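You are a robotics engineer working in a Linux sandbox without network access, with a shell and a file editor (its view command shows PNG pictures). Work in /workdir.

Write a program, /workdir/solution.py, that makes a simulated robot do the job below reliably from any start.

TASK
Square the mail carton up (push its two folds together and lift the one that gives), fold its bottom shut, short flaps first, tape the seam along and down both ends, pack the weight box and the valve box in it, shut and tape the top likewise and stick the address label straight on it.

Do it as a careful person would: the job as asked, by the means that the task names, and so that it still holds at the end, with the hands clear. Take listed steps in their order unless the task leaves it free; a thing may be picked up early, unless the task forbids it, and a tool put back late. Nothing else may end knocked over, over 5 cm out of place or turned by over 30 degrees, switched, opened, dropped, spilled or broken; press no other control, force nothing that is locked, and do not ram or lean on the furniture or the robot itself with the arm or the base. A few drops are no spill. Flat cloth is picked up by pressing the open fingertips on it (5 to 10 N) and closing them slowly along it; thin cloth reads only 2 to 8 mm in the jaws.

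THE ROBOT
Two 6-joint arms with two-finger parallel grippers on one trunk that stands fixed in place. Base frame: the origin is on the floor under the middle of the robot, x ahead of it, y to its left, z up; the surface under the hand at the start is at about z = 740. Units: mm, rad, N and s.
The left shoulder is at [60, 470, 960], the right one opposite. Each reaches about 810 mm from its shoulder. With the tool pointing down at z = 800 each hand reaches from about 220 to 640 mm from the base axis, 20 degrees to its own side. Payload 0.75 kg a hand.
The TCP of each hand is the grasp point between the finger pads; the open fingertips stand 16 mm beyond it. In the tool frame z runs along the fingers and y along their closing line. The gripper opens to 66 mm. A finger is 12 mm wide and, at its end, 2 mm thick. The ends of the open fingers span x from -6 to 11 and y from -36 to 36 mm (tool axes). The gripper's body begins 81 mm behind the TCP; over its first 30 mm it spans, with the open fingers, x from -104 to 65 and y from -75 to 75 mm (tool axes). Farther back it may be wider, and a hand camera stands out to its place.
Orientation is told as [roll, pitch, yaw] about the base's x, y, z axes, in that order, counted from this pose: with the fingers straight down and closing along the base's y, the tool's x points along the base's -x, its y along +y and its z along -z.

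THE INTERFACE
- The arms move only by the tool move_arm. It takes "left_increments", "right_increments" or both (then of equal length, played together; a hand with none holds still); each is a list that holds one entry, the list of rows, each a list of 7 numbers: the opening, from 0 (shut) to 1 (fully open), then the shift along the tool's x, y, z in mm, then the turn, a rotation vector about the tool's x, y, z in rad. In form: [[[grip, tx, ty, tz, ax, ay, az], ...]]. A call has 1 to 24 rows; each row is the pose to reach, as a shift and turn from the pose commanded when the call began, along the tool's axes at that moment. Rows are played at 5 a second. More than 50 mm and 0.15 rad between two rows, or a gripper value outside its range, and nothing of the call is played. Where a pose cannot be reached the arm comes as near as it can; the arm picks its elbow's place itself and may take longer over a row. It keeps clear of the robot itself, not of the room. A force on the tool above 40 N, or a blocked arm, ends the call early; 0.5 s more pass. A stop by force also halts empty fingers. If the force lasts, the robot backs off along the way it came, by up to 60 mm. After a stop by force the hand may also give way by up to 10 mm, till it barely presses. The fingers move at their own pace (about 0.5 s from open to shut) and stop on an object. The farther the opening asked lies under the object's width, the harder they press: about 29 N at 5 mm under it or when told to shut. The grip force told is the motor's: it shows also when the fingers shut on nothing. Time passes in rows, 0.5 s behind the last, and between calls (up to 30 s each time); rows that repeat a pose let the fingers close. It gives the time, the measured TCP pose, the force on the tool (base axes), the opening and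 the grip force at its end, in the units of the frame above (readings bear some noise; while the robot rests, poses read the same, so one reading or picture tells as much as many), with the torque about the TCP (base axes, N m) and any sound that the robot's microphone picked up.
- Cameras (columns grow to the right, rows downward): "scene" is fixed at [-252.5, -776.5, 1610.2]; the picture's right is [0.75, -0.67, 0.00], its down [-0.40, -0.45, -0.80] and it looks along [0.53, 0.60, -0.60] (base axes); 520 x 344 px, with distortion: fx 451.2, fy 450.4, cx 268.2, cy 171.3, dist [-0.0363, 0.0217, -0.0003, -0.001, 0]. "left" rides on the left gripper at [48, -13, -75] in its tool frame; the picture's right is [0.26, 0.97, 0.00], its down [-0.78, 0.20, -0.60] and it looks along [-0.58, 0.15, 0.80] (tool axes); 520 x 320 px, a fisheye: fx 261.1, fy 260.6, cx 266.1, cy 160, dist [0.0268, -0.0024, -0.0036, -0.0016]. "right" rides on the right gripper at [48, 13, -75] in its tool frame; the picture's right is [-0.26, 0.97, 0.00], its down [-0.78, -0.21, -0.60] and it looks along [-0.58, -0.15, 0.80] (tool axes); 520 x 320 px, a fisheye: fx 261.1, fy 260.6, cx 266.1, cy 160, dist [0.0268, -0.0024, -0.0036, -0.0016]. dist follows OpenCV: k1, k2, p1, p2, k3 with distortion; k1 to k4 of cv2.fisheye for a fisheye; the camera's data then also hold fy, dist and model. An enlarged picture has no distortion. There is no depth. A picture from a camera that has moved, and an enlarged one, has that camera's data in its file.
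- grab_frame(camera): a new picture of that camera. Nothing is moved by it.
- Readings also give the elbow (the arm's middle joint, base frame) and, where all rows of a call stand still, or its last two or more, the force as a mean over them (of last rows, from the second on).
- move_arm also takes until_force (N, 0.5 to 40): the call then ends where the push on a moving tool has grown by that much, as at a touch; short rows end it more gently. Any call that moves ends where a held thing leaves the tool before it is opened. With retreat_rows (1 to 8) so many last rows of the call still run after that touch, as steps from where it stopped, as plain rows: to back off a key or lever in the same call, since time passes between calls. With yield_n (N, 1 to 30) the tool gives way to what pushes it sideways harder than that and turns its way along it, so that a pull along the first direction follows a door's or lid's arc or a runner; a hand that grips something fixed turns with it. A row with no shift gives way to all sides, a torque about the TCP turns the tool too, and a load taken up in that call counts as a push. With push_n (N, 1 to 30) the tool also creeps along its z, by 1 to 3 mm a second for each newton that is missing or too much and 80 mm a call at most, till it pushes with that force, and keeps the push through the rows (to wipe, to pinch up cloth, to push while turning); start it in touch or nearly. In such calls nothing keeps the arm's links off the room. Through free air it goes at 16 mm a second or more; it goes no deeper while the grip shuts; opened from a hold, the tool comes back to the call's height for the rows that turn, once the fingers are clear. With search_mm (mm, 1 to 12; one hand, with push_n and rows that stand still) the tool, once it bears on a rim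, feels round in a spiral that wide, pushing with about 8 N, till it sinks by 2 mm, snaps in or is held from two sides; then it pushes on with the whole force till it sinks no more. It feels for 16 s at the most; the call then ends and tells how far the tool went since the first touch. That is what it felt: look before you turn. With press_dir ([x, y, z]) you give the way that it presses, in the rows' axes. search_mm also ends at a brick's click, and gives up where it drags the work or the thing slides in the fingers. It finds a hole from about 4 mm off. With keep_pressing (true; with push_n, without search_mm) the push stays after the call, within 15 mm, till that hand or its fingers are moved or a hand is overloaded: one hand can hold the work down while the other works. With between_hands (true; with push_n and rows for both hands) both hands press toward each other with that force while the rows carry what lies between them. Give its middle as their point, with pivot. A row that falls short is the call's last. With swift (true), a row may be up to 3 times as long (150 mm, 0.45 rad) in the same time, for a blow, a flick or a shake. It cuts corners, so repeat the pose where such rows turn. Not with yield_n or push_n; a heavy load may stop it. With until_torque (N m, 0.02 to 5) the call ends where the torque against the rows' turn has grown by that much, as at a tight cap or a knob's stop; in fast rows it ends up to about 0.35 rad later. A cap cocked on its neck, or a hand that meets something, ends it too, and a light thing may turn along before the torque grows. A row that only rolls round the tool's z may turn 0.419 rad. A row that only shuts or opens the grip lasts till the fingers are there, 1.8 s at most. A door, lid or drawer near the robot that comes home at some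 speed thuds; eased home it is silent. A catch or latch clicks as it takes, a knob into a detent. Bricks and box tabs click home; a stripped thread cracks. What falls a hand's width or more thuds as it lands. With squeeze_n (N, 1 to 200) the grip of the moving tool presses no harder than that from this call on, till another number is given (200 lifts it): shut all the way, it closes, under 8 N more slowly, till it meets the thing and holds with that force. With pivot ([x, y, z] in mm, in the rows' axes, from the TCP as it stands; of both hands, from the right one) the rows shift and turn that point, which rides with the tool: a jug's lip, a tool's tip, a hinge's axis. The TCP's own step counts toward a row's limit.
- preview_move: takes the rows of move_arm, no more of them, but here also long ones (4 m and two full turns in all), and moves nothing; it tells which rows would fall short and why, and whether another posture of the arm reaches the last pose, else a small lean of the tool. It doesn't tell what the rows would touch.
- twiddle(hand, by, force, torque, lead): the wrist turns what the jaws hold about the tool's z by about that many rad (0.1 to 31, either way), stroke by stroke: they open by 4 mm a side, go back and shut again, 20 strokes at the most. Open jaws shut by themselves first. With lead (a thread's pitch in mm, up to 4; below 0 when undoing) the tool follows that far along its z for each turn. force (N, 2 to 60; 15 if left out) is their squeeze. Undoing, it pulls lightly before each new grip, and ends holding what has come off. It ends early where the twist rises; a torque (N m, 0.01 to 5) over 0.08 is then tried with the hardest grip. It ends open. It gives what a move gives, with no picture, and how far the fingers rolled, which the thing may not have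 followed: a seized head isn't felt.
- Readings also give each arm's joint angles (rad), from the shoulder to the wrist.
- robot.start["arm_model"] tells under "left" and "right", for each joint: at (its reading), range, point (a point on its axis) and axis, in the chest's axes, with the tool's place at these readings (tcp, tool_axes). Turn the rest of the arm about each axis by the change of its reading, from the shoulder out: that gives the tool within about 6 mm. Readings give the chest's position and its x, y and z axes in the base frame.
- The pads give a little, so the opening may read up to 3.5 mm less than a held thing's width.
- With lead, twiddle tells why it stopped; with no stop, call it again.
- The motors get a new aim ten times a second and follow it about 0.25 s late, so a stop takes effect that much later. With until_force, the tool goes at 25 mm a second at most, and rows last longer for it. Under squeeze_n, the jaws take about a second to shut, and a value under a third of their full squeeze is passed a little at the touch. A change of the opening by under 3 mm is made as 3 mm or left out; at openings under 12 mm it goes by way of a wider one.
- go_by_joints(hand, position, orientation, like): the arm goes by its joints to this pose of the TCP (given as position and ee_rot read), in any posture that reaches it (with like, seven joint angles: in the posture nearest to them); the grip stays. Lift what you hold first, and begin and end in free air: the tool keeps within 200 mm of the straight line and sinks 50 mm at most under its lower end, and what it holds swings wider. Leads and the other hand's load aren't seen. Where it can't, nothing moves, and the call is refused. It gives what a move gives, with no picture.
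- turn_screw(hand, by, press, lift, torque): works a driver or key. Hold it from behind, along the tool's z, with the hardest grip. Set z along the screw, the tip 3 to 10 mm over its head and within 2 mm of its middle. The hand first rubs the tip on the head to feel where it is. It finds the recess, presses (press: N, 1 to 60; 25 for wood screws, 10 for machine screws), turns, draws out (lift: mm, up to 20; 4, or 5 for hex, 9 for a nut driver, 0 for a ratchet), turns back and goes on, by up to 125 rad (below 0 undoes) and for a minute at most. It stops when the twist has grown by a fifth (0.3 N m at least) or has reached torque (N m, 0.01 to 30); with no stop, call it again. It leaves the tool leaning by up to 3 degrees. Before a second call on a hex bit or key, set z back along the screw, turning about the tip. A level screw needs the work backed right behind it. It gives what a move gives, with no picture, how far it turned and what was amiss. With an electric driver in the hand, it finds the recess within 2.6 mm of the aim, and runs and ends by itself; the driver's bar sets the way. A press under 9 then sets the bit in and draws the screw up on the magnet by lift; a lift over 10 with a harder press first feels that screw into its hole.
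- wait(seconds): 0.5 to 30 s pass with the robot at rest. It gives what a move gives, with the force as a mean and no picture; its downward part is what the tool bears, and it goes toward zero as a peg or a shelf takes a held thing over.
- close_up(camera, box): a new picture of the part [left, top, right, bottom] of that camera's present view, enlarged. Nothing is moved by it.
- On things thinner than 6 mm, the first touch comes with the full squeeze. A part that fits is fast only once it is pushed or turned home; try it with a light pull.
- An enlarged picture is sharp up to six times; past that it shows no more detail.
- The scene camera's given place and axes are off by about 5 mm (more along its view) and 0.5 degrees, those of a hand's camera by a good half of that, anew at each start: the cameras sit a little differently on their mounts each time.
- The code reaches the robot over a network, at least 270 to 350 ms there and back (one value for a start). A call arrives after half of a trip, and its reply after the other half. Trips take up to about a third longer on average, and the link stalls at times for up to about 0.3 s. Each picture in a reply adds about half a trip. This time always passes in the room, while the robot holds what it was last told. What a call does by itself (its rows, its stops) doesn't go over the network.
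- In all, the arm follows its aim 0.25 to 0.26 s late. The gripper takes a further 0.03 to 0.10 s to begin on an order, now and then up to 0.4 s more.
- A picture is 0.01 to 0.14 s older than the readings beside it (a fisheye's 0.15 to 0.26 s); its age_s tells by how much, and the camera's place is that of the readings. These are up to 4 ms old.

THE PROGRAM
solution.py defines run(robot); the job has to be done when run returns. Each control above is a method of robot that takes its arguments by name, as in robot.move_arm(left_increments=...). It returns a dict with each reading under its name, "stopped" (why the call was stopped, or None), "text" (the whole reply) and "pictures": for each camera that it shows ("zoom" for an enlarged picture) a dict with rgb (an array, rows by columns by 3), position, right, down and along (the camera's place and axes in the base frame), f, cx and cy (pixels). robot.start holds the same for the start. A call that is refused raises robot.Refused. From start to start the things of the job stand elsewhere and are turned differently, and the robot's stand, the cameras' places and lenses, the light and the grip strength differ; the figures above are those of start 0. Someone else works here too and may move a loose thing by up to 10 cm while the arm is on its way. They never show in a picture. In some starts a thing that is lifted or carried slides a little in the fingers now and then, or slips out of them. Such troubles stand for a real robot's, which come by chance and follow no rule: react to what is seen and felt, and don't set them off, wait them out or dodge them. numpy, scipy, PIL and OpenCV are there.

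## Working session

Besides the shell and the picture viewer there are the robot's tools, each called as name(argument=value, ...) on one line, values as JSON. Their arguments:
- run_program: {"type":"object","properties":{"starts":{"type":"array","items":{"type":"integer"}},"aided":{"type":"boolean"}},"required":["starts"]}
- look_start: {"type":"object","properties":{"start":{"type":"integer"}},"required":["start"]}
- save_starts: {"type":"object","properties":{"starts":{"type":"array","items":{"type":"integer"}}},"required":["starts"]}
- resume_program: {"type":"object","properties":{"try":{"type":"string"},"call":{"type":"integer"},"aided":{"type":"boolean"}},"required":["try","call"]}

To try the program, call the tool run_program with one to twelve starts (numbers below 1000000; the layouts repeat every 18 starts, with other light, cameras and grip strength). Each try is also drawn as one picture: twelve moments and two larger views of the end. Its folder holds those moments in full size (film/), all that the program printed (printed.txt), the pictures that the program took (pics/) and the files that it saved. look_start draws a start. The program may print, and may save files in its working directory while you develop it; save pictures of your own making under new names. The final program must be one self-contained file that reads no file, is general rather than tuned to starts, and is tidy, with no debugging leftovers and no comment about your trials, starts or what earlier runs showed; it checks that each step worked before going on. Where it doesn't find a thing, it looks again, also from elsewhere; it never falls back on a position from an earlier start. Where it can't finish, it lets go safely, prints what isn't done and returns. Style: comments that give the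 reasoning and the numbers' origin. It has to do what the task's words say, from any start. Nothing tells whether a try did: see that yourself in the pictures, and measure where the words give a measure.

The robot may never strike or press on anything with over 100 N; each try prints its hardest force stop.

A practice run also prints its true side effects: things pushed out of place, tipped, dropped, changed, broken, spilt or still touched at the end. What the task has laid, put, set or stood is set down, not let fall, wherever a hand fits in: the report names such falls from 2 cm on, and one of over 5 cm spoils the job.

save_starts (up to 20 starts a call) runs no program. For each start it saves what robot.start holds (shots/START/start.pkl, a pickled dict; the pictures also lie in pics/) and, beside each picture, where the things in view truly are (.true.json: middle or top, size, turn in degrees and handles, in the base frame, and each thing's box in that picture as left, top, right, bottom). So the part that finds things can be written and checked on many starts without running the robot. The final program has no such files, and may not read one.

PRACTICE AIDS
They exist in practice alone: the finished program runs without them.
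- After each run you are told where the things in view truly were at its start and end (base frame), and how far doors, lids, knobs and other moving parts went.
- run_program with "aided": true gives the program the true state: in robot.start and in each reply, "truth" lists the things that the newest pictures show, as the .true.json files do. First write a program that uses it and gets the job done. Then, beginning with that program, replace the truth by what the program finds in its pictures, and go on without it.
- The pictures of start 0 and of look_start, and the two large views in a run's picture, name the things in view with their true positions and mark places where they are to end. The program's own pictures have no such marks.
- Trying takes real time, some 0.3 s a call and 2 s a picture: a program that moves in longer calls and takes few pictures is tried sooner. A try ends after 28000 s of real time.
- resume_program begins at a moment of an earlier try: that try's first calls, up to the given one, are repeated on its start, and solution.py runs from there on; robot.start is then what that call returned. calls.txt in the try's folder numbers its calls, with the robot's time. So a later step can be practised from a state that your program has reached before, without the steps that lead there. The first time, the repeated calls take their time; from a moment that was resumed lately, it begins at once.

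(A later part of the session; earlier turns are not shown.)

```bash
cd /workdir; cat src/7_job.py
```

```text
# ---------------------------------------------------------------------------- the job

# Only along a narrow band does the left arm reach the flaps and the right one the far end wall.
BAND = vec(405, -205, np.radians(27))
STATIONS = [vec(x, y, np.radians(yaw)) for x, y, yaw in product(range(370, 451, 10), range(-235, -140, 7),
                                                                range(16, 35, 3))]
LABEL_PLACES = (-42, 42)      # the middles of the two flaps, across the carton
TRIES = 5         # of each step
SQUEEZE = 14      # N on a box, which is light card


def apart(a, b):
    return np.linalg.norm(a[:2] - b[:2]) + 200 * abs(a[2] - b[2])


def only(path, *legs):
    return {leg: path[leg] for leg in legs}


class Job(Looker):
    def __init__(self, robot):
        super().__init__(robot)
        self.home = None          # the tape gun's own place
        self.laid = None          # where it was last seen or laid down, unless it has slipped since
        self.packed = []
        self.skew = 0             # how far the left hand is turned on the label

    def follow(self, path, *legs, **options):
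        for leg in legs:
            self.move(path[leg], **options)

    def arrived(self, within, what, *names):
        for name in names or SIDE:
            check(np.linalg.norm(self.arms[name].p - self.arms[name].aim.p) < within, what)

    def rest(self, *names):
        for name in names or SIDE:
            self.travel(name, REST[name], 0 if name in self.loads else 1)

    def close_in(self, name, plan, *hands):
        """Takes hands to the 'near' leg of the path plan(x), and gives that path as seen from there."""
        path = plan(self.x[name])
        self.approach(path)
        self.glance(name, *hands)
        self.follow(path, 'near')
        self.settle(*hands)
        path = plan(self.glance(name, *hands))
        self.mark(*hands)
        return path

    def let_go(self, name):
        del self.loads[name]
        self.arms[name].tip = TIP

    def lies_free(self, body, *but):
        """The room round a thing put down as `body`; it may not reach over the table's edge."""
        points = cloud(body)
        return min(self.clearance(points, self.obstacles(*but)), on_plan(self.table, points).min() + AMPLE)

    # ------------------------------------------------------------------------ the boxes

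    def take_box(self, name, hand_name, plan):
        """Takes a box by the first legs of the path plan(x), and gives that path."""
        arm, path = self.arms[hand_name], self.close_in(name, plan, hand_name)
        self.follow(path, 'near', 'grip', step=6)
        self.arrived(9, f'a finger landed on the {name}', hand_name)
        self.move({hand_name: arm.aim._replace(grip=0)}, hold=6, squeeze_n=SQUEEZE)
        self.loads[hand_name] = Load(name, (cloud(self.things.pop(name)) - arm.p) @ arm.R, arm.aim)
        self.follow(path, 'lift', step=6)
        self.holds(name, hand_name)
        return path

    def holds(self, name, hand_name):
        check(abs(self.arms[hand_name].gap - BOXES[name][1][1] + 2) < 5, f'the {name} is not in the hand')

    def set_down(self, name, hand_name, path):
        self.holds(name, hand_name)
        self.follow(path, 'down', step=4)
        self.trail = {}
        self.let_go(hand_name)
        self.move({hand_name: self.arms[hand_name].aim._replace(grip=1)}, hold=2)
        self.follow(path, 'off')

    def route(self, name, goals, cost):
        """The best way for the left hand to take a box to one of the goals: plan(x), goal and room."""
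        x, obstacles = self.x[name], self.obstacles(name)

        def way(grasp, floor=-np.inf):
            room = self.judge([only(carrying(name, x, x, grasp), 'above', 'grip')], obstacles, floor)
            aim = box_aim(name, x, grasp._replace(lean=0), TABLE, 0)
            load = (cloud(box(name, x)) - aim.p) @ aim.R
            # A box that is held off its middle hangs down, so it can only be drawn along the table.
            ways = product(goals, (0, -40, 50, 100, 150), (10, 55, 100) if abs(grasp.shift) < 20 else (10,))
            return best(ways, lambda w, floor: self.judge([carrying(name, x, w[0], grasp, *w[1:])], obstacles, floor, load),
                        lambda w: cost(w[0]) + abs(w[1]) / 60 + w[2] / 12, floor, min(room, 12))

        grasps = [Grasp(*g) for g in product((0, 15, -15, 30, -30, 45, -45), (0.15, 0.4, -0.15, -0.4), (0, np.pi),
                                             (0, 0.25, -0.25, 0.45, -0.45))]
        grasp, room = best(grasps, lambda grasp, floor: way(grasp, floor)[1],
                           lambda g: 0.1 * abs(g.shift) + 5 * abs(g.pitch - 0.15) + 16 * abs(g.lean), ample=12)
        goal, back, up = way(grasp)[0]
        return partial(carrying, name, goal=goal, grasp=grasp, back=back, up=up), goal, room

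    def carry(self, name, plan, goal, room):
        check(room > -5, f'there is no way to take the {name}')
        path = self.take_box(name, 'left', plan)
        self.follow(path, 'carry', step=14, twist=0.08)
        self.set_down(name, 'left', path)
        self.place(name, goal)

    def clear_boxes(self):
        """The boxes lie where the left hand has to work, so they are put beyond the feeder."""
        left = max(self.x['label'][1] + 110, 200)
        places = [vec(x, left + y, yaw) for x, y, yaw in product((300, 365, 430), range(20, 250, 45), (0, np.pi / 2))]
        while waiting := [name for name in BOXES if self.x[name][1] < left]:
            routes = {}
            for name in waiting:
                if self.tries:
                    self.look(name, 'left')
                free = [p for p in places if self.lies_free(box(name, p), name) >= AMPLE
                        and distance(cloud(box(name, p)), self.obstacles(name)) > 55]
                # The first box goes farthest, which leaves the way open for the second.
                routes[name] = self.route(name, free, lambda p: (abs(p[0] - 340) + p[1] * (3 - 2 * len(waiting))) / 40)
            name = max(waiting, key=lambda name: min(routes[name][2], 8) - self.x[name][0] / 100)
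            self.carry(name, *routes[name])

    def pack(self, name):
        if not (self.tries and self.lies_inside(name)):
            self.put_inside(name)
            check(self.lies_inside(name), f'the {name} is not in the carton')
        self.things.pop(name, None)
        self.packed.append(name)

    def put_inside(self, name):
        """The left hand cannot reach down into the carton, so it hands each box on by way of the table."""
        carton = Place(self.x['carton'], UPRIGHT)
        base = TABLE + CARD + sum(BOXES[other][1][2] for other in self.packed)

        def plan(x):
            return packing(name, x, carton, base)

        def room(x, floor=-np.inf):
            return self.judge([only(plan(x), 'above', 'grip', 'lift')], self.obstacles(name), floor)

        self.rest('right')
        if room(self.look(name, 'left')) < 8:
            places = [vec(x, y, yaw) for x, y, yaw in product(range(270, 400, 15), range(0, 100, 15), (0, 0.5, 1))]
            rooms = {tuple(p): min(room(p, 0), self.lies_free(box(name, p), name)) for p in places}
            places = sorted(places, key=lambda p: -rooms[tuple(p)])[:20]
            self.carry(name, *self.route(name, places, lambda p: -rooms[tuple(p)]))
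        self.rest('left')
        carton = Place(self.look('carton', 'right', stay=('left',)), UPRIGHT)
        path = self.take_box(name, 'right', plan)
        self.follow(path, 'carry')
        self.holds(name, 'right')
        self.settle('right')
        self.glance('carton', *SIDE)
        self.follow(path, 'lower', step=12)
        self.settle('right')
        self.set_down(name, 'right', path)

    # ------------------------------------------------------------------------ moving the carton

    def work(self, stage, x):
        """The paths that a stage of the job takes with the carton at x."""
        carton = Place(x, UPRIGHT if 'top' in stage else BOTTOM_UP)
        hold = turning(x, x, (int('top' in stage),) * 2)
        if 'short' in stage:
            return [hold, folding_short(carton)] + [spreading(carton)] * ('top' in stage)
        if 'seal' in stage:
            return [hold, taping(carton, GUN_HELD, 6), folding_long(carton, -30 if 'top' in stage else -3)]
        return [hold]

    def station(self, stage, getting_there, obstacles):
        """Where the stage has the most room."""
        def room(x, floor):
            ends = np.array([Place(x, 0).at(0, y, 0) for y in (-LONG, LONG)])
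            value = min(AMPLE, on_plan(self.table, ends).min() - 10)
            return min(value, self.judge(self.work(stage, x) + [getting_there(x)], obstacles, floor)
                       if value > floor else value)

        return best(STATIONS, room, lambda x: apart(x, BAND) / 30)

    def handle(self, plan, goal, height):
        """Moves the carton between both hands along the path plan(x), to stand at the goal."""
        x = self.x['carton']
        path = plan(x)
        room = self.room_for([path], solid(standing(np.r_[goal, np.zeros(4)], height), goal[2]))
        if room(self.things['tape gun'], -np.inf) < min(6, self.judge([path], None)):
            self.take_gun()
            self.lay_gun(self.gun_place(room))
        path = self.close_in('carton', plan, *SIDE)
        self.follow(path, 'near', 'press', step=5)
        for leg, step in (('lift', 8), ('turn', 16), ('down', 6)):
            span = np.linalg.norm(self.left.point() - self.right.point())
            check(-9 < span - 2 * END < 20, 'the carton is not between the hands')
            self.follow(path, leg, step=step)
        self.trail = {}
        folds = x[4:] if height == self.height else np.zeros(3)
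        self.height = height
        self.place('carton', np.r_[goal, 0, folds])
        self.follow(path, 'off', step=10)

    def bring(self, stage):
        """Looks at the carton and, if the stage is short of room there, shifts it to a better place."""
        x, obstacles = self.look('carton', *SIDE), self.obstacles('carton', 'tape gun')
        room = self.judge(self.work(stage, x), obstacles)
        if room < 10:
            turned = (int(self.height == UPRIGHT),) * 2
            goal, better = self.station(stage, lambda goal: only(turning(x, goal, turned), 'turn'), obstacles)
            if better > room + 4:
                self.handle(lambda x: turning(x, goal, turned), goal, self.height)
                x = self.look('carton', *SIDE)
        return Place(x, self.height)

    def squaring_room(self, x, shift, lean, obstacles, floor):
        """The room to square the carton up at x and to take it between the hands afterwards."""
        after = vec(*Place(x, 0).at(0, -shift, 0)[:2], x[2], np.pi / 2)
        paths = [squaring(x, shift, lean), only(standing_up(after, after), 'above', 'near', 'lift')]
        room = min(self.clearance(cloud(solid(lying(pose), x[2])), obstacles) for pose in (x, after))
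        return min(room, self.judge(paths, obstacles, floor)) if room > floor else room

    def lay_out(self):
        """Drags the flat carton, if need be, to where both hands have room at its folds."""
        x = self.look('carton', *SIDE) if self.tries else self.x['carton']
        fixed, bulk = self.obstacles('carton', 'tape gun'), self.things['tape gun']

        def room(option, floor, obstacles=fixed):
            goal, shift, lean, near = option
            ends = np.array([Place(goal, 0).at(0, y, 0) for y in (140, -310)])
            value = min(on_plan(self.table, ends).min() - 30, self.squaring_room(goal, shift, lean, obstacles, floor))
            if goal is not x and value > floor:
                passing = self.clearance(cloud(solid(flat((x + goal) / 2), (x + goal)[2] / 2)), obstacles)
                value = min(value, passing + 6, self.judge([dragging(x, goal, near)], obstacles, floor - 10) + 10)
            if obstacles is fixed and value > max(floor, 10):     # the gun can be set aside, at a price
                value = min(value, max(10, room(option, 10, bulk)))
            return value

        goals = [vec(*p, x[3]) for p in product(range(350, 460, 25), range(-200, 0, 22), np.arange(-1, 4) * 0.12)]
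        options = [*product([x], (20, 60, 100), (0.3, 0.4), [0]), *product(goals, (20, 60), (0.3, 0.4), (0, 70, 105))]
        option, free = best(options, room, lambda o: (o[0] is not x) * 5 + o[3] / 100 + 20 * o[2] + apart(o[0], x) / 60)
        goal, shift, lean, near = option
        if room(option, 0, bulk) < min(8, free - 2):
            self.take_gun()
            self.lay_gun(self.gun_place(lambda bulk, floor: room(option, floor, bulk)))
        if goal is not x:
            path = self.close_in('carton', lambda x: dragging(x, goal, near), *SIDE)
            self.trail = {}
            self.follow(path, 'near', 'press', 'drag', step=8, twist=0.03)
            self.place('carton', goal)
            self.follow(path, 'off')
            x = self.look('carton', *SIDE)
            check(self.squaring_room(x, shift, lean, self.obstacles('carton'), 0) > 3, 'the carton did not slide along')

    def square_up(self):
        x = self.look('carton', *SIDE) if self.tries else self.x['carton']
        if x[3] > 1.48:
            return
        obstacles = self.obstacles('carton')
        option = best(product(range(0, 121, 20), (0.3, 0.4, 0.5)),
                      lambda o, floor: self.squaring_room(x, *o, obstacles, floor),
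                      lambda o: abs(o[0] - 60) / 40 + 20 * o[1])[0]
        # The right fingertip finds the notch only within 2 mm of the right height.
        path = self.close_in('carton', lambda x: squaring(x, *option, (10, 8, 12, 6.5, 13.5)[self.tries]), *SIDE)
        x = self.x['carton']
        self.follow(path, 'near', 'low', step=5)
        self.settle('right', within=1)
        self.follow(path, 'back up', 'press', step=4)
        for leg, angle in (('lift', 23), ('open', 90)):
            self.follow(path, leg, step=7)
            span = np.linalg.norm(np.subtract(*[self.arms[name].point(FOLD_TIPS[name]) for name in SIDE]))
            a = max(np.radians(angle), x[3])
            check(abs(span - np.hypot(237 + 167 * np.cos(a), 167 * np.sin(a))) < 7 + angle / 9, 'the fold did not give')
        self.trail = {}
        self.place('carton', (*Place(x, 0).at(0, -option[0], 0)[:2], x[2], np.pi / 2))
        self.follow(path, 'pin', step=3)
        self.follow(path, 'leave')
        self.rest('left')
        self.follow(path, 'over', step=10)
        for _ in range(2):        # the creases creep: held this long, they spring back by 44 degrees
            self.wait(24)
        self.follow(path, 'back', 'off', step=10)
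        check(self.look('carton', *SIDE)[3] > 1.45, 'the carton did not stay square')

    def stand_up(self):
        x = self.look('carton', *SIDE) if self.tries else self.x['carton']
        goal = self.station('bottom short', lambda goal: only(standing_up(x, goal), 'turn', 'off'),
                            self.obstacles('carton', 'tape gun'))[0]
        self.handle(lambda x: standing_up(x, goal), goal, BOTTOM_UP)

    def turn_over(self):
        x = self.look('carton', *SIDE)
        goal = self.station('top short', lambda goal: only(turning(x, goal, (0, 1)), 'turn'),
                            self.obstacles('carton', 'tape gun'))[0]
        self.handle(lambda x: turning(x, goal, (0, 1)), goal, UPRIGHT)

    # ------------------------------------------------------------------------ the flaps

    def fold(self, path, what):
        self.approach(path)
        self.glance('carton', *SIDE)
        self.follow(path, 'near')
        self.settle(*SIDE)
        self.mark(*SIDE)
        self.follow(path, 'fold', step=7)
        self.arrived(14, f'the {what} flaps did not fold')
        self.trail = {}

    def fold_short(self, end):
        path = folding_short(self.bring(end + ' short'))
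        self.fold(path, 'short')
        self.wait(12)             # after this long they spring back no less
        self.follow(path, 'back', 'off', step=12)
        self.place('carton', np.r_[self.x['carton'][:4], 1.6, self.x['carton'][5:]])

    def spread(self):
        path = spreading(self.bring('top short'), 45 + 5 * self.tries)
        self.fold(path, 'long')
        self.wait(4)
        self.follow(path, 'off', step=12)
        self.place('carton', np.r_[self.x['carton'][:5], -0.45, -0.45])
        check(self.look('carton', *SIDE)[5:].max() < -0.25, 'the long flaps did not stay open')

    # ------------------------------------------------------------------------ the tape

    def find_gun(self):
        """Looks at the gun. If someone else has moved it, its own place has moved along."""
        x = self.look('tape gun', 'right')
        if self.laid is not None and np.linalg.norm(x[:2] - self.laid[:2]) > 25:
            self.home = self.home + x - self.laid
        self.laid = x
        return x

    def take_gun(self):
        self.find_gun()
        path = self.close_in('tape gun', gun_lifting, 'right')
        self.follow(path, 'near', 'grip', step=6)
        self.arrived(9, 'a finger landed on the tape gun', 'right')
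        self.move({'right': self.right.aim._replace(grip=0)}, hold=6, squeeze_n=SQUEEZE)
        self.holds_gun()
        del self.things['tape gun']
        self.laid = None
        self.loads['right'] = Load('tape gun', cloud(moved(GUN_BULK, *gun_in_hand(GUN_HELD))), self.right.aim)
        self.follow(path, 'lift', step=8, twist=0.06)
        self.move({'right': self.right.aim}, hold=4, squeeze_n=200)
        self.holds_gun()
        self.trail = {}

    def holds_gun(self):
        check(17 < self.right.gap < 30, 'the tape gun is not in the hand')

    def lay_gun(self, x):
        """Its nose meets the table first, and it pivots back in the jaws as the hand comes upright."""
        path = gun_lifting(x)
        down = {'down': {'right': path['lift']['right'][::-1] + [path['grip']['right'][0]._replace(grip=0)]}}
        self.approach(down)
        self.follow(down, 'down', step=8, twist=0.06)
        self.let_go('right')
        self.place('tape gun', x)
        self.laid = x
        self.follow(path, 'grip', hold=3)
        self.follow(path, 'above', step=15)

    def gun_place(self, room_beside):
        """The place nearest to the gun's own that leaves room; room_beside(shape, floor) tells how much."""
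        def room(x, floor):
            bulk = gun(x, GUN_BULK)
            value = min(self.lies_free(bulk, 'tape gun') - 6, self.judge([gun_lifting(x)], self.obstacles('tape gun'), floor))
            return min(value, room_beside(bulk, floor)) if value > floor else value

        places = [self.home + (x, y, 0) for x, y in product(range(-100, 61, 20), range(-240, 21, 20))]
        return best(places, room, lambda x: np.linalg.norm(x - self.home) / 25)[0]

    def room_for(self, paths, body):
        """How much room a shape leaves for the paths and for a body."""
        return lambda bulk, floor: min(distance(cloud(bulk), body) - 6, self.judge(paths, bulk, floor))

    def gun_held(self):
        """How the gun sits in the jaws, from the red of its handle and hub."""
        def model(x):
            origin, axes = gun_in_hand(x)
            return [moved(GUN_RED, self.right.point(origin), self.right.R @ axes)]

        views = [self.view(name) for name in SIDE] + [self.close_up(model(GUN_HELD)[0].middle[1], 130)]
        found = fit(views, model, GUN_HELD, vec(0.15, 12, 1, 6))
        check(found.points > 40 and found.wrong < 0.2, 'the tape gun is not to be seen in the hand')
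        return found.x

    def tape(self):
        carton, force = Place(self.x['carton'], self.height), 7 + min(self.tries, 1)
        self.approach(taping(carton, GUN_HELD, force), 'right')
        self.settle('right')
        held = self.gun_held()
        origin, axes = gun_in_hand(held)
        self.right.tip = origin + axes @ ROLLER
        paths = {tipped: taping(carton, held, force, tipped) for tipped in (0.9, 0.95, 1.0, 1.05)}
        path = paths[best(paths, lambda tipped, floor: self.judge([only(paths[tipped], 'press', 'down')], None, floor),
                          lambda tipped: -20 * tipped, ample=6)[0]]
        self.follow(path, 'near')
        self.settle('right')
        self.follow(path, 'touch', 'up', 'corner', 'start', step=5)
        self.follow(path, 'pin', step=12)
        self.follow(path, 'along', 'over', 'press', 'down', step=5)
        self.follow(path, 'cut', step=8)
        self.follow(path, 'off')

    def seal(self, end):
        """Folds the long flaps, which the left hand then holds shut, and tapes the seam."""
        carton = self.bring(end + ' seal')
        path = folding_long(carton, min(90, np.degrees(self.x['carton'][5:].min())) - 3)
        self.fold(path, 'long')
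        self.follow(path, 'apart', 'span', 'off', step=8)
        self.place('carton', np.r_[self.x['carton'][:4], (np.pi / 2,) * 3])
        self.look('carton', 'right', stay=('left',))
        self.take_gun()
        self.tape()
        later = self.work('top seal', self.x['carton']) if end == 'bottom' else []
        self.lay_gun(self.gun_place(self.room_for(later[:1], self.things['carton'])))
        check(self.tape_lies(), 'the tape did not take all along')

    def return_gun(self):
        if np.linalg.norm(self.x['tape gun'][:2] - self.home[:2]) > 25:
            bulk, x = gun(self.home, GUN_BULK), self.look('carton', *SIDE)

            def room(goal, floor):
                body = solid(self.model('carton')(np.r_[goal, x[3:]]), goal[2])
                value = min(AMPLE, distance(cloud(bulk), body) - 10)
                for path, obstacles in ((gun_lifting(self.home), body), (turning(x, goal, (1, 1)), self.obstacles('carton'))):
                    value = min(value, self.judge([path], obstacles, floor)) if value > floor else value
                return value

            if room(x[:3], 0) < 5:
                goal = best(STATIONS, room)[0]
                self.handle(lambda x: turning(x, goal, (1, 1)), goal, UPRIGHT)
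                self.rest('left')
            self.take_gun()
            self.lay_gun(self.home)
        x = self.find_gun()
        check(np.linalg.norm(x[:2] - self.home[:2]) < 40 and abs(x[2] - self.home[2]) < 0.4, 'the gun is out of place')

    # ------------------------------------------------------------------------ the label

    def label_room(self, carton, across, skew, floor):
        return self.judge([labelling(carton, across, skew)], self.obstacles('carton'), floor)

    def take_label(self, carton):
        """Peels the label off with the hand turned so that it also reaches one of the flaps."""
        self.rest('right')
        x = self.look('label', 'left')

        def room(option, floor):
            return min(self.judge([peeling(x, option[1])], self.obstacles('label'), floor),
                       self.label_room(carton, *option, floor))

        self.skew = best(product(LABEL_PLACES, np.arange(-6, 7) * 0.1), room, lambda o: 15 * abs(o[1]))[0][1]
        path = peeling(x, self.skew)
        self.approach(path)
        self.glance('label', 'left')
        self.follow(path, 'near', step=15)
        self.settle('left')
        self.follow(path, 'grip', step=5)
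        self.move({'left': self.left.aim._replace(grip=0)}, hold=4, squeeze_n=200)
        self.loads['left'] = Load('label', cloud(label_held(vec(self.skew, 0, 0, 0.25, 0.25))), self.left.aim)
        self.follow(path, 'lift', step=8)

    def label_in_hand(self):
        """The hand's skew on the label and its shift along and across it, as the right camera sees them."""
        self.outlook('right', self.left.point(), 260)
        self.glance('carton', 'right')
        views = [self.views[0], self.close_up(self.left.point(), 120)]
        found = max((fit(views, lambda x: [moved(label_held(x), self.left.p, self.left.R)],
                         vec(self.skew + turned, 0, 0, 0.25, 0.25), vec(0.3, 8, 8, 0.25, 0.25))
                     for turned in (0, -0.4, 0.4)), key=lambda f: f.points)
        if found.points < 50:
            with suppress(Trouble):       # if it is still on the feeder, the pinch has missed
                self.glance('label')
                self.let_go('left')
            raise Trouble('the label is not to be seen in the hand')
        return found.x[:3]

    def stick_label(self):
        carton = Place(self.look('carton', 'right', stay=('left',)), UPRIGHT)
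        if 'left' not in self.loads:
            self.take_label(carton)
        across = best(LABEL_PLACES, lambda across, floor: self.label_room(carton, across, self.skew, floor))[0]
        self.approach(labelling(carton, across, self.skew), 'left')
        self.settle('left')
        path = labelling(carton, across, *self.label_in_hand())
        self.follow(path, 'above', 'lay', step=5)
        self.approach(path, 'right')
        self.follow(path, 'press', step=10)
        self.follow(path, 'half', step=6)
        self.follow(path, 'open', hold=2)
        self.let_go('left')
        self.follow(path, 'out', 'dab', step=7)
        self.follow(path, 'off')

    def check_label(self):
        x = self.look('carton', *SIDE)
        guesses = [vec(*Place(x, 0).at(across, 0, 0)[:2], x[2] + np.pi / 2) for across in LABEL_PLACES]
        found = find(self.views, partial(label, z=UPRIGHT + FACE + 2), guesses, ANYWHERE)
        check(sure(found) and np.linalg.norm(found.x[:2] - x[:2]) < 65, 'the label is not on the carton')
        check(abs(shortest(found.x[2] - guesses[0][2])) < 0.1, 'the label is askew')

    # ------------------------------------------------------------------------ the whole

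    def begin(self):
        self.survey()
        self.home = self.laid = self.x['tape gun']

    def steps(self):
        return [('find the things', self.begin),
                ('put the boxes aside', self.clear_boxes),
                ('lay the carton out', self.lay_out),
                ('square the carton up', self.square_up),
                ('stand it on end', self.stand_up),
                ('fold the short bottom flaps', partial(self.fold_short, 'bottom')),
                ('shut and tape the bottom', partial(self.seal, 'bottom')),
                ('turn it upright', self.turn_over),
                ('spread the top flaps', self.spread),
                *[('pack the ' + name, partial(self.pack, name)) for name in BOXES],
                ('fold the short top flaps', partial(self.fold_short, 'top')),
                ('shut and tape the top', partial(self.seal, 'top')),
                ('stick the label on', self.stick_label),
                ('put the tape gun back', self.return_gun),
                ('see that the label sits straight', self.check_label),
                ('take the hands away', self.rest)]

    def back_out(self, name):
        """Takes a hand back along its fingers, and up, until it is clear."""
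        arm = self.arms[name]
        aims = [Aim(arm.p + far * unit(up * UP - arm.R[:, 2]), arm.R, arm.grip)
                for far, up in product((10, 50, 110, 190), (0.4, 1.5))]
        obstacles, load = self.obstacles(), self.loads[name].points if name in self.loads else None
        aim, room = best(aims, lambda aim, floor: self.rehearse(name, [aim], obstacles, load, floor)[0],
                         lambda aim: np.linalg.norm(aim.p - arm.p) / 30)
        self.move({name: aim}, step=12)

    def put_back(self, name):
        """Lays what a hand holds where it was taken from."""
        load = self.loads[name]
        if load.name == 'tape gun':
            return self.lay_gun(self.x['tape gun'])
        self.travel(name, load.taken._replace(p=load.taken.p + 60 * UP))
        self.move({name: load.taken}, step=5)
        self.let_go(name)
        self.move({name: load.taken._replace(grip=0.4 if load.name == 'label' else 1)}, hold=2)
        self.back_out(name)

    def recover(self, keep):
        """Puts down what is held, except the thing to `keep`, and brings both hands to rest.

        Each part of that is tried even if the one before fails.
        """
        going_on = suppress(Trouble, self.robot.Refused)
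        for name, load in list(self.loads.items()):
            arm = self.arms[name]
            if load.name != 'label' and arm.gap < 8:      # it has slipped out and lies below the hand
                self.x[load.name] = np.r_[arm.point(load.points.mean(0))[:2], self.x[load.name][2]]
                self.trail = {}
                self.let_go(name)
        with going_on:
            self.retrace()
        for name in ('right', 'left'):
            if name in self.loads and self.arms[name].grip > 0:
                self.let_go(name)
            with going_on:
                self.back_out(name)
        for name in [name for name, load in self.loads.items() if load.name != keep]:
            with going_on:
                self.put_back(name)
        for name in set(self.x) - {*self.packed, *(load.name for load in self.loads.values())}:
            self.place(name, self.x[name])
        with going_on:
            self.rest()

    def attempt(self, step):
        """Whether the step succeeded in one of its tries."""
        for self.tries in range(TRIES):
            try:
                step()
                return True
            except (Trouble, self.robot.Refused) as trouble:
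                print(f'Trouble: {trouble}.')
                self.recover(keep='label' if self.tries < TRIES - 1 else None)
        return False


def run(robot):
    job = Job(robot)
    steps = job.steps()
    for done, (_, step) in enumerate(steps):
        if not job.attempt(step):
            print('Not done:', ', '.join(name for name, _ in steps[done:]) + '.')
            return
```

```bash
cd /workdir; sed -n 1,150p src/4_paths.py
```

```text
# ---------------------------------------------------------------------------- the paths
# A path is a dict of legs, in order; a leg gives each hand that takes part a list of aims.
# Angles of the carton and its flaps are in degrees.

class Place:
    """An upright frame at a pose x on the table and at a height."""

    def __init__(self, x, z):
        self.p, self.R, self.yaw = vec(x[0], x[1], z), rz(x[2]), x[2]

    def at(self, *point):
        return self.p + self.R @ point

    def local(self, p):
        return self.R.T @ (p - self.p)

    def aim(self, point, R, grip, push=ZERO, tip=TIP):
        """The aim that brings `tip`, a point of the hand, to a point; all given in this frame."""
        return Aim(self.at(*(point - R @ tip)), self.R @ R, grip, self.R @ push)


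def side_on(side, lean):
    """Fingers down and closing along x, the hand leaning out along y, its housing turned in."""
    return rx(-side * lean) @ rz(-side * np.pi / 2) @ DOWN


def both(aim, *rows, **options):
    """A leg in which each hand does the same on its own side."""
    return {name: [aim(side, *row, **options) for row in rows] for name, side in SIDE.items()}


def dragging(x, goal, near):
    """Slides the flat carton to the goal under both hands' fingertips, `near` mm off its middle."""
    def at(t, up=0, force=0):
        carton = Place(x[:3] + (goal[:3] - x[:3]) * t, TABLE)
        # The flat carton is 10 mm thick under the left hand and 15 under the right one.
        return both(lambda side: carton.aim(vec(-near, side * 100, 12.5 - 2.5 * side + up), side_on(side, 0.26),
                                            0.6, -force * UP), ())

    return {'above': at(0, 110), 'near': at(0, 14), 'press': chained(at(0), at(0, force=9)),
            'drag': chained(*[at(t, force=9) for t in (0.25, 0.5, 0.75, 1)]), 'off': chained(at(1), at(1, 110))}


FOLD_TIPS = {'left': vec(-6, 0, 16), 'right': vec(2, -33, 16)}     # fingertip edges in the folds


def squaring(x, shift, lean, height=10):
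    """Opens the flat carton and overbends it, so that it springs back to square.

    The card's hinges lie at its inner faces, so each fold ends in a notch. A fingertip sits in
    each, the right one `height` over the table, and they press with about 15 N by an overlap
    of 12 mm each. The right fold is the one that gives: it is lifted along its arc round the
    front wall, which the left hand lets slide to the right by `shift`, away from the feeder.
    """
    c = Place(x, TABLE)
    fold, start = 116 - shift, np.degrees(x[3]) * (x[3] > 0.12)

    def left(y, z, lean):
        return c.aim(vec(0, y, z), side_on(1, lean), 0.6, tip=FOLD_TIPS['left'])

    def notch(angle, press, fold=fold, up=0):
        a, radius = np.radians(angle), 168 - press
        point = vec(0, fold - 237.5 - radius * np.cos(a), max(height, 6 + radius * np.sin(a)) + up)
        return c.aim(point, rx(0.3) @ DOWN, 1, tip=FOLD_TIPS['right'])

    def opening(*angles):
        leg = {'left': [], 'right': []}
        for angle in np.maximum(angles, start):
            part = np.clip((angle - max(start, 20)) / 70, 0, 1)
            overlap = np.interp(angle, (8, 30, 60, 90), (12, 10, 5, 2))
            slant = np.interp(angle, (20, 90), (lean, 0.85))      # keeps the housing off the rising wall
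            y = 116 - shift * part
            leg['left'].append(left(y - overlap, max(2, 12 * np.sin(slant) - 0.5), slant))
            leg['right'].append(notch(angle, np.interp(angle, (20, 40, 90), (0, 6, 10)), y + overlap))
        return leg

    slant = np.interp(start, (20, 90), (lean, 0.85))
    # The left arm goes first: pushing at full stretch, its joints' friction would read as an overload.
    return {'above': {'left': [left(136, 130, slant)], 'right': [notch(start, -18, 116, 118)]},
            'near': {'left': [left(136, 20, slant)], 'right': [notch(start, -18, 116, 8)]},
            'low': {'left': [left(128, 2, slant)], 'right': [notch(start, -15, 116)]},
            'back up': {'left': opening(0)['left']},
            'press': {'right': opening(0)['right']},
            'lift': opening(8, 16, 23),
            'open': opening(30, 40, 50, 60, 70, 80, 90),
            'pin': {'right': [notch(95, 14, fold + 2)]},
            'leave': {'left': [left(fold + 40, 14, 0.85), left(fold + 50, 100, 0.7)]},
            'over': {'right': [notch(a, np.interp(a, (105, 134), (12, 4))) for a in (100, 106, 113, 120, 127, 134)]},
            'back': {'right': [notch(a, 3) for a in (130, 120, 110, 100, 90)]},
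            'off': {'right': [notch(90, -12, fold - 8), notch(90, -70, fold - 50)]}}


def clamp(p, R, gap, rolls, force=0, tilt=0):
    """Both hands' fingertips flat on the end walls of a carton with axes R, in line with p.

    Fingertips slip on card unless they lie flat, or tilt by 0.3 at most towards their camera.
    """
    leg = {}
    for (name, side), roll in zip(SIDE.items(), rolls):
        hand_axes = R @ ry(roll - np.pi / 2) @ rx(side * np.pi / 2) @ ry(-tilt)
        tip = TIP + (6 * min(1, 8 * tilt), 0, 0)
        leg[name] = [Aim(p + R[:, 1] * side * (END + gap) - hand_axes @ tip, hand_axes, 0.9, -side * force * R[:, 1])]
    return leg


def chained(*legs):
    return {name: [aim for leg in legs for aim in leg[name]] for name in legs[0]}


CLAMP = 8         # N; 7 N on flat fingertips lift the empty carton


def clamped(at, lift, steps, above):
    """Legs of a move with the carton between the hands; at(t, up, gap, force) runs from t 0 to 1."""
    return {'above': at(0, above, 26, 0),
            'near': at(0, 0, 14, 0),
            'press': chained(at(0, 0, 0, 0), at(0, 0, 0, CLAMP)),
            'lift': at(0, lift(0), 0, CLAMP),
            'turn': chained(*[at(t, lift(t), 0, CLAMP) for t in np.arange(1, steps + 1) / steps]),
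            'down': at(1, 0, 0, CLAMP),
            'off': chained(at(1, 0, 0, 0), at(1, 0, 12, 0), at(1, 60, 30, 0))}


def standing_up(x, goal):
    """Takes the lying carton between the hands and stands it, bottom up, at the goal."""
    start, end = lying_middle(x)[0], vec(goal[0], goal[1], BOTTOM_UP)

    def at(t, up, gap, force):
        R = rz(x[2] + (goal[2] - x[2]) * t) @ ry((t - 1) * np.pi / 2)
        return clamp(start + (end - start) * t + up * UP + R @ (24, 0, 8), R, gap, (-np.pi / 2,) * 2, force)

    return clamped(at, lambda t: 30 + 25 * np.sin(np.pi * t), 12, 90)


def turning(x, goal, turned):
    """Takes the standing carton to the goal; `turned` is how it stands at first and at last.

    That is 0 for bottom up and 1 for upright; in between its open flaps swing past the robot and
    the wrists roll from housing up to housing down. They hold 30 mm from the middle and tilt up
    at the end, which keeps the housings off the table.
    """
    hold, over = 30, turned[1] - turned[0]
    x = vec(x[0], x[1], min(x[2], 0.52))      # as far as the right wrist bends; the squeeze aligns the carton

    def at(t, up, gap, force):
        a = np.pi * (turned[0] + over * t)
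        pose = x[:3] + (goal[:3] - x[:3]) * t
        z = max((RIM - 1 - hold) * np.cos(a), -(FACE + hold) * np.cos(a)) + (WIDE + CARD) * np.sin(a)
        return clamp(vec(pose[0] + 35 * np.sin(a), pose[1], TABLE + z + up), rz(pose[2]) @ ry(a), gap,
                     (np.pi - 0.3, np.pi), force, np.interp(a, (np.pi / 2, np.pi), (0, 0.27)))
```

```bash
cd /workdir; sed -n 150,352p src/1_core.py
```

```text
    def give(self, q, push):
        """How far the soft joints must be told past q for the hand's tip to exert `push`."""
        p, R, axes, points = self.chain(q)
        return np.einsum('ij,ij->i', axes, np.cross(p + R @ self.tip - points, push)) / 1000 / STIFF

    def lag(self, q, sense):
        """Where the joints come to rest off their command, given the sense each last moved in.

        Friction holds a joint back and the links' weight sags shoulder and elbow; the numbers
        (kg, and mrad per N m) are fitted to commands against readings in free air.
        """
        _, R, axes, points = self.chain(q)
        hand = points[3] + 90 * R[:, 2] - 15 * R[:, 0]
        masses = ((0.8, hand), (0.6, points[3]), (0.9, points[2]))
        shoulder, elbow = (axes[j] @ np.cross(sum(m * (c - points[j]) for m, c in masses), UP) * 9.81e-3
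                           for j in (1, 2))
        friction = vec(3.4, 8 + 1.4 * abs(shoulder), 8, 4.3, 4, 4.8)
        return -(sense * friction + vec(0, 2.45 * shoulder, 1.15 * elbow, 0, 0, 0)) / 1000

    def read(self, reply):
        name = self.name
        self.told = (np.array(reply[name + '_position']),
                     Rotation.from_euler('xyz', reply[name + '_ee_rot']).as_matrix() @ DOWN)
        q = np.delete(reply[name + '_joint angles'], 2) * self.signs      # the third of the seven is fixed
        fine = self.solve(*self.told, q)                      # the pose has more digits
        self.now = fine if fine is not None and np.abs(fine - q).max() < 0.02 else q
        self.gap = reply[name + '_finger_gap']

    def restart(self, sense=np.zeros(6)):
        """Takes the arm as it stands for its aim. After a stop the robot does the same."""
        self.q, self.sense, self.push, self.bias = self.now.copy(), sense, ZERO, np.zeros(6)
        self.sent = self.chain(self.q - self.lag(self.q, sense))[:2]

    @property
    def aim(self):
        return Aim(*self.pose(self.q), self.grip, self.push)

    @property
    def p(self):
        return self.pose(self.now)[0]

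    @property
    def R(self):
        return self.pose(self.now)[1]

    def point(self, point=TIP):
        """Where a point of the hand is."""
        return self.p + self.R @ point


def margin(q):
    """How far the joints are from the ends of their ranges."""
    return -1.0 if q is None else np.minimum(q - LOW, HIGH - q).min()


class Rig:
    """Moves both arms to true poses in the base frame."""

    def __init__(self, robot):
        self.robot = robot
        self.arms = {name: Arm(name) for name in SIDE}
        self.left, self.right = self.arms.values()
        self.trail = {}           # hand: the rows that it has played since a point to go back to
        self.take(robot.start)
        for arm in self.arms.values():
            arm.restart()
            arm.sent = (arm.sent[0], DOWN)

    def take(self, reply):
        if 'left_position' in reply:
            for arm in self.arms.values():
                arm.read(reply)
        return reply

    def wait(self, seconds):
        self.take(self.robot.wait(seconds=seconds))

    def play(self, tracks, **options):
        """Plays, for each hand, a list of (joints, opening, push); the lists are equally long."""
        arms = [self.arms[name] for name in tracks]
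        last = [(a.q + a.give(a.q, a.push), a.sense, a.sent) for a in arms]
        rows = []
        for points in zip(*tracks.values()):
            goal = []
            for a, (q, _, push), (before, sense, _) in zip(arms, points, last):
                q = q + a.give(q, push)
                sense = np.clip(sense + (q - before) / 0.002, -1, 1)
                goal.append((q, sense, a.chain(q - a.lag(q, sense) - a.bias)[:2]))
            legs = [(*old[2], new[2][0] - old[2][0], turn_of(old[2][1].T @ new[2][1]))
                    for old, new in zip(last, goal)]
            n = 1 + int(max(max(np.linalg.norm(d) / 49, np.linalg.norm(w) / 0.147) for _, _, d, w in legs))
            rows += [[((p + d * i / n, R @ turn(w * i / n)), new[1], *point)
                      for (p, R, d, w), new, point in zip(legs, goal, points)] for i in range(1, n + 1)]
            last = goal
        for first in range(0, len(rows), 24):
            part = rows[first:first + 24]
            for k, a in enumerate(arms):
                p0, R0 = a.sent
                options[a.name + '_increments'] = [[
                    np.r_[grip, R0.T @ (p - p0), turn_of(R0.T @ R)].tolist()
                    for (p, R), _, _, grip, _ in (row[k] for row in part)]]
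            reply = self.take(self.robot.move_arm(**options))
            if reply['stopped']:
                gaps = [sum(np.abs(r[2] - a.now).max() for a, r in zip(arms, row)) for row in part]
                part = part[:np.argmin(gaps) + 1]
            for k, a in enumerate(arms):
                a.sent, a.sense, a.q, a.grip, a.push = part[-1][k]
                self.trail.get(a.name, []).extend(row[k][2:] for row in part)
            self.go_on(reply)

    def go_on(self, reply):
        if reply['stopped']:
            for arm in self.arms.values():
                arm.restart()
            raise Trouble('an arm was stopped on its way')

    def mark(self, *names):
        self.trail = {name: [(self.arms[name].q, self.arms[name].grip, self.arms[name].push)] for name in names}

    def retrace(self):
        """Goes back to the mark the way it came, which is known to be clear."""
        trail, self.trail = self.trail, {}
        if trail:
            rows = max(map(len, trail.values()))
            self.play({name: (track + track[-1:] * (rows - len(track)))[::-1] for name, track in trail.items()})

    def move(self, paths, step=20, twist=0.12, hold=0, **options):
        """Moves in straight lines through lists of aims, at most `step` mm and `twist` rad a row."""
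        paths = {name: [path] if isinstance(path, Aim) else path for name, path in paths.items()}
        here = {name: self.arms[name].aim for name in paths}
        tracks = {name: [(self.arms[name].q,)] for name in paths}
        for aims in zip(*paths.values()):
            legs = {name: (here[name], aim if aim.grip is not None else aim._replace(grip=here[name].grip),
                           turn_of(here[name].R.T @ aim.R)) for name, aim in zip(paths, aims)}
            n = int(np.ceil(max(max(np.linalg.norm(b.p - a.p) / step, np.linalg.norm(w) / twist,
                                    np.linalg.norm(b.push - a.push) / 4, 1) for a, b, w in legs.values())))
            for name, (a, b, w) in legs.items():
                for t in np.arange(1, n + 1) / n:
                    before = tracks[name][-1][0]
                    q = self.arms[name].joints(Aim(a.p + (b.p - a.p) * t, a.R @ turn(w * t)), before)
                    check(margin(q) > 0.02 and np.abs(q - before).max() < 1, 'a place is out of reach')
                    tracks[name].append((q, b.grip, a.push + (b.push - a.push) * t))
                here[name] = b
        self.play({name: track[1:] + track[-1:] * hold for name, track in tracks.items()}, **options)

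    def swing(self, name, way, grip):
        """Goes joint by joint, through free air, along a list of joint readings."""
        track = []
        for start, goal in zip([self.arms[name].q, *way], way):
            if start[4] * goal[4] < 0:    # rows are poses, and the robot stalls on those with a straight wrist
                self.play({name: track})
                self.flip(name, goal)
                track = []
            else:
                n = 1 + int(np.abs((goal - start) / (0.07, 0.07, 0.07, 0.12, 0.12, 0.14)).max())
                track += [(q, grip, ZERO) for q in np.linspace(start, goal, n + 1)[1:]]
        self.play({name: track})
        self.arrive(name)

    def flip(self, name, q):
        """Bends the wrist over to its other side."""
        arm = self.arms[name]
        p, R = arm.chain(q)[:2]
        reply = self.take(self.robot.go_by_joints(
            hand=name, position=p.tolist(), orientation=Rotation.from_matrix(R @ DOWN).as_euler('xyz').tolist(),
            like=np.insert(q * arm.signs, 2, 0).tolist()))
        self.go_on(reply)
        arm.q, arm.sent, arm.bias = q, (p, R), np.zeros(6)

    def arrive(self, *names):
        """Near its own body the robot falls short without a word and counts on from there."""
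        for name in names:
            arm = self.arms[name]
            aim, q = arm.aim, arm.q
            if np.linalg.norm(arm.p - aim.p) > 14 or np.linalg.norm(turn_of(arm.R.T @ aim.R)) > 0.06:
                arm.restart(arm.sense)
                check(np.abs(q - arm.q).max() < 0.3, 'an arm fell short')
                self.play({name: [(arm.q + (q - arm.q) * t, arm.grip, ZERO) for t in (.25, .5, .75, 1)]})
                check(np.linalg.norm(arm.p - aim.p) < 14, 'an arm fell short')

    def settle(self, *names, within=1.5):
        """Works off what the hands stand off their aims. Only in free air: a touch would be learnt."""
        self.arrive(*names)
        for _ in range(4):
            tracks = {}
            for name in names:
                arm = self.arms[name]
                aim = arm.aim
                if max(np.linalg.norm(arm.p - aim.p), 80 * np.linalg.norm(turn_of(arm.R.T @ aim.R))) < within:
                    continue
                error = arm.q - arm.now
                off = np.abs(error) > 0.0012 * within
                # A joint that has to turn back first crosses its friction band, which lag() adds.
                gain = np.where(np.sign(error) * arm.sense > 0.5, 0.9, 0.4)
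                arm.bias = np.where(off, np.clip(arm.bias - gain * error, -0.025, 0.025), arm.bias)
                arm.sense = np.where(off, np.sign(error), arm.sense)
                tracks[name] = [(arm.q, arm.grip, arm.push)]
            if not tracks:
                return
            self.play(tracks)
```

```bash
cd /workdir; cat tools/lg.sh; cat tools/sum.sh; cat src/dev.py; cat src/hook.py; ls runs | tail -15
```

```text
#!/bin/bash
# lg.sh RUN START FROMSTEP [TOSTEP] [cols]: log lines of steps, without picture calls and plain travel
f=$(ls -d /workdir/runs/$1_start$2)/log.txt
awk -v a=$3 -v b=${4:-$3} '/^===== [0-9]/{on=($2>=a && $2<=b)} on' $f | grep -vE '^[0-9]+ [0-9]+ (grab|clos)' | sed -E 's/ g66\.[0-9]//g; s/attempt:[0-9]+\///; s/\/follow:[0-9]+//' | cut -c1-${5:-190}
#!/bin/bash
# sum.sh RUN [regex] : the marked lines of each start's log
for d in $(ls -d /workdir/runs/$1_*/ | sort -V); do echo "## $(basename $d)"; grep -E "${2:-TROUBLE|FAILED|Error|STOPPED|END}" $d/log.txt | cut -c1-${3:-200}; done


# ======================================================================= development harness
import pickle, base64, traceback, json, zlib, sys, time
np.set_printoptions(precision=1, suppress=True, linewidth=200)
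D = np.degrees
def log(*a):
    with open('log.txt', 'a') as f: print(*a, file=f)
def kpose(new):
    P=[];Q=[]
    for k,t in new.items():
        w=k.split()
        if k=='mail carton': P.append(vec(0,0,-86.75)); Q.append(t['centre'])
        elif w[:2]==['mail','carton'] and w[2]!='inside':
            p={'left':vec(0,121.75,0),'right':vec(0,-121.75,0),'front':vec(0,0,-86.75),'back':vec(0,0,86.75)}[w[2]]
            if w[3]=='wall': P.append(p); Q.append(t['centre'])
            else: P.append(p+vec((47 if p[1] else 51)*(1 if w[3]=='top' else -1),0,0)); Q.append(t['pivot'])
    if 'mail carton' not in new or len(P)<3: return None
    P,Q=np.array(P),np.array(Q); R=Rotation.align_vectors(Q-Q.mean(0),P-P.mean(0))[0].as_matrix()
    return Q.mean(0)-R@P.mean(0),R
class Spy:
    def __init__(s, robot):
        s.robot=robot; s.start=robot.start; s.Refused=robot.Refused; s.job=None; s.n=0; s.truth={}; s.new={}; s.pics=[]; s.pending=None; s.clock=robot.start.get('clock',0); s.see(robot.start); s.lastct=''; s.t0=time.process_time()
    def see(s,r):
        if 'truth' in r: s.new={t['name']:t for t in r['truth']}; s.truth.update(s.new)
    def ct(s):
        n=s.new; o=[]
        if 'mail carton' in n:
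            t=n['mail carton']; k=kpose(n); w=[x['now'] for m,x in n.items() if m.endswith('wall') and 'now' in x]
            if k and w and abs(w[0]-90)<15: o.append('K%s y%.0f t%s'%(k[0].round().astype(int),t['yaw']+90,t['tilt']))
            else: o.append(f"C{[int(x) for x in t['centre']]} y{t['yaw']+90:.0f} t{t['tilt']}")
        for k in sorted(n):
            if 'now' in n[k] and 'back wall' not in k and 'right wall' not in k: o.append(''.join(w[0] for w in k.split()[2:])[:2]+f"{n[k]['now']:.0f}")
        return ' '.join(o)
    def flush(s):
        if not s.pending: return
        name,where,r,hands=s.pending; s.pending=None; o=f"{s.n:3d} {s.clock:5.0f} {where}"
        for h in hands:
            a=s.job.arms[h]; o+=f" {h[0]}{a.p.round().astype(int)} e{(a.p-a.aim.p).round().astype(int)} F{np.round(r[h+'_wrist_force']).astype(int)} g{a.gap}"
            if np.linalg.norm(a.p-a.aim.p)>22 or np.abs(a.q-a.now).max()>.3: o+=f" FAR q{D(a.q).round().astype(int)} now{D(a.now).round().astype(int)} "+' '.join(l for l in r['text'].split('\n') if not l.startswith(('left_','right_','clock','chest','truth')))[:200]
        o+=''.join(' '+l for l in r.get('text','').split('\n') if 'heard' in l)
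        if r.get('stopped'): o+=' STOPPED '+r['stopped'][:90]
        c=s.ct()
        if c!=s.lastct and c[:1] in ('K','C'): o+=' | '+c; s.lastct=c
        log(' '.join(o.split()).replace('[ ','['))
    def __getattr__(s,name):
        def call(**k):
            s.flush(); fr=[f for f in traceback.extract_stack() if f.filename==run.__code__.co_filename and JOBLINE<f.lineno<DEVLINE]
            r=getattr(s.robot,name)(**k); s.n+=1; s.see(r); s.clock=r.get('clock',s.clock)
            if name in ('grab_frame','close_up'):
                c=k['camera']; a=s.job.arms.get(c); pic=r['pictures']['zoom' if name=='close_up' else c]
                s.pics.append(dict(n=s.n,step=s.step,cam=c,pic={**pic,'rgb':cv2.imencode('.png',np.uint8(pic['rgb']))[1].tobytes()},reply={x:y for x,y in (r if 'left_position' in r else s.last).items() if x not in('pictures','text','truth')},truth=s.new,cal={h:m.cal.copy() for h,m in {**s.job.arms,'scene':s.job.stand}.items()}))
            if 'left_position' in r: s.last=r
            s.pending=(name,(name[:4]+':'+k.get('camera','')+' ' if name!='move_arm' else '')+'/'.join(f'{f.name}:{f.lineno-JOBLINE}' for f in fr[-2:]),r,[h for h in SIDE if h+'_increments' in k])
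            return r
        return call
def state(job):
    d={k:v for k,v in job.__dict__.items() if k not in ('robot','arms','left','right','stand','first') and not callable(v)}
    d['things']={k:tuple(v) for k,v in job.things.items()}; d['loads']={k:(*v[:2],tuple(v[2])) for k,v in job.loads.items()}; d['views']=[]
    return d,{h:dict(a.__dict__) for h,a in job.arms.items()},job.stand.cal
def run(robot):
    spy=Spy(robot); spy.step='init'; spy.last=robot.start; job=Job(spy); spy.job=job; skip=None; marks={}
    if RESUME:
        skip,(d,arms,cal),spy.n=pickle.loads(zlib.decompress(base64.b64decode(RESUME))); job.__dict__.update(d); job.stand.cal=cal; job.things={k:Shape(*v) for k,v in job.things.items()}; job.loads={k:Load(*v[:2],Aim(*v[2])) for k,v in job.loads.items()}
        for h,a in job.arms.items(): a.__dict__.update(arms[h])
        job.take(robot.start)
    spy.marks=marks
    if 'HOOK' in globals(): HOOK(job,spy)
    try:
        if skip is not None and skip>=50: spy.step='resumed'; skip-=49; AFTER(job,spy,skip-1)
        for i,(name,step) in enumerate(job.steps()):
            if skip is not None and i<skip: continue
            spy.flush(); spy.step=name; spy.i=i
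            try: marks[i]=pickle.dumps((i,state(job),spy.n))
            except Exception as e: log('NOMARK',e)
            if UPTO is not None and i>=UPTO: break
            log('=====',i,name,'cpu %.0f'%(time.process_time()-spy.t0))
            if not job.attempt(step): log('===== FAILED'); break
        spy.flush(); log('===== END')
    except Exception:
        spy.flush(); log('===== FAILED',''.join(traceback.format_exc().splitlines(True)[-5:]))
    pickle.dump(marks,open('marks.pkl','wb')); pickle.dump(spy.pics,open('views.pkl','wb')); json.dump(spy.truth,open('truth.json','w'))

def tdiff(spy,job,name,x):
    t=spy.new.get({'carton':'mail carton','label':'address label','tape gun':'red tape gun'}.get(name,name))
    if not t: return 'unseen'
    if name=='carton' and job.height:
        k=kpose(spy.new)
        if not k: return 'nok'
        y=k[1][:,1]; return 'err %s'%np.r_[x[:2]-k[0][:2],D(shortest(x[2]-np.arctan2(-y[0],y[1])))]
    return 'err %s'%np.r_[x[:2]-t['centre'][:2],D(shortest(x[2]-np.radians(t['yaw']+90*(name in('carton','label')))))]
def HOOK(job,spy):
    global find,fit
    find0,fit0=find,fit; last=[None]
    def find(*a): last[0]=find0(*a); return last[0]
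    def fit(*a,**k): last[0]=fit0(*a,**k); return last[0]
    def wrap(n,after):
        f=getattr(job,n)
        def g(*a,**k):
            r=None
            try: r=f(*a,**k); return r
            finally:
                spy.flush()
                try: after(r,*a,**k)
                except Exception as e: log('HOOKERR',n,repr(e))
        setattr(job,n,g)
    def looked(r,name,*h,**k):
        f=last[0]
        if f: log(' '.join(f"@ look {name} {np.r_[f.x[:2],D(f.x[2:])].round().astype(int)} {tdiff(spy,job,name,f.x)} n{f.points} w{f.wrong:.2f} s{max(f.sigma[:2]):.1f} | {spy.ct() if name=='carton' else ''}".split()).replace('[ ','['))
    wrap('locate',looked)
    def held(r):
        t=spy.new.get('red tape gun'); a=job.right; f=last[0]
        o='' if not t else 'true c %s h %s'%(a.R.T@(t['centre']-a.p),a.R.T@(t['handles'][0]-a.p))
        og,ax=gun_in_hand(f.x); log('@ held',np.r_[D(f.x[0]),f.x[1:]],'n',f.points,'w%.2f'%f.wrong,'sig',np.r_[D(f.sigma[0]),f.sigma[1:]],'est c',og,'h',og+ax@vec(-88,-17.6,0),o)
    wrap('gun_held',held)
    wrap('calibrate',lambda r,v:log('@ cal',*[tdiff(spy,job,n,x) for n,x in job.x.items()]))
    wrap('carry',lambda r,name,plan,goal,room:log('@ carry',name,plan.keywords,room))
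    wrap('lies_inside',lambda r,n:log('@ inside',n,r))
    wrap('tape_lies',lambda r:log('@ tape lies',r))
    def inhand(r):
        f=last[0]; log('@ label held',r if r is None else np.r_[D(r[0]),r[1:]],'skew',D(job.skew))
    wrap('label_in_hand',inhand)
    wrap('check_label',lambda r:log('@ label',np.r_[last[0].x[:2],D(last[0].x[2])],'n',last[0].points,'true',spy.truth['address label']['centre'],spy.truth['address label']['yaw'],'carton',spy.truth['mail carton']['yaw']))
    rec=job.recover
    def recover(keep):
        spy.flush(); e=sys.exc_info(); log('@ TROUBLE',e[1],[f'{f.name}:{f.lineno-JOBLINE}' for f in traceback.extract_tb(e[2]) if f.lineno<DEVLINE][1:]); rec(keep)
    job.recover=recover
    tape=job.tape
    def taped():
        r=tape(); spy.flush(); return r
    job.tape=taped
    if 'EXP' in globals(): EXP(job,spy)
def AFTER(job,spy,i):
    job.tape(); job.lay_gun(job.x['tape gun']); job.look('carton',*SIDE)
077_start9
078_start10
079_start10
080_start18
080_start23
080_start25
080_start26
080_start28
080_start29
080_start30
080_start31
080_start32
080_start33
080_start34
080_start35
```

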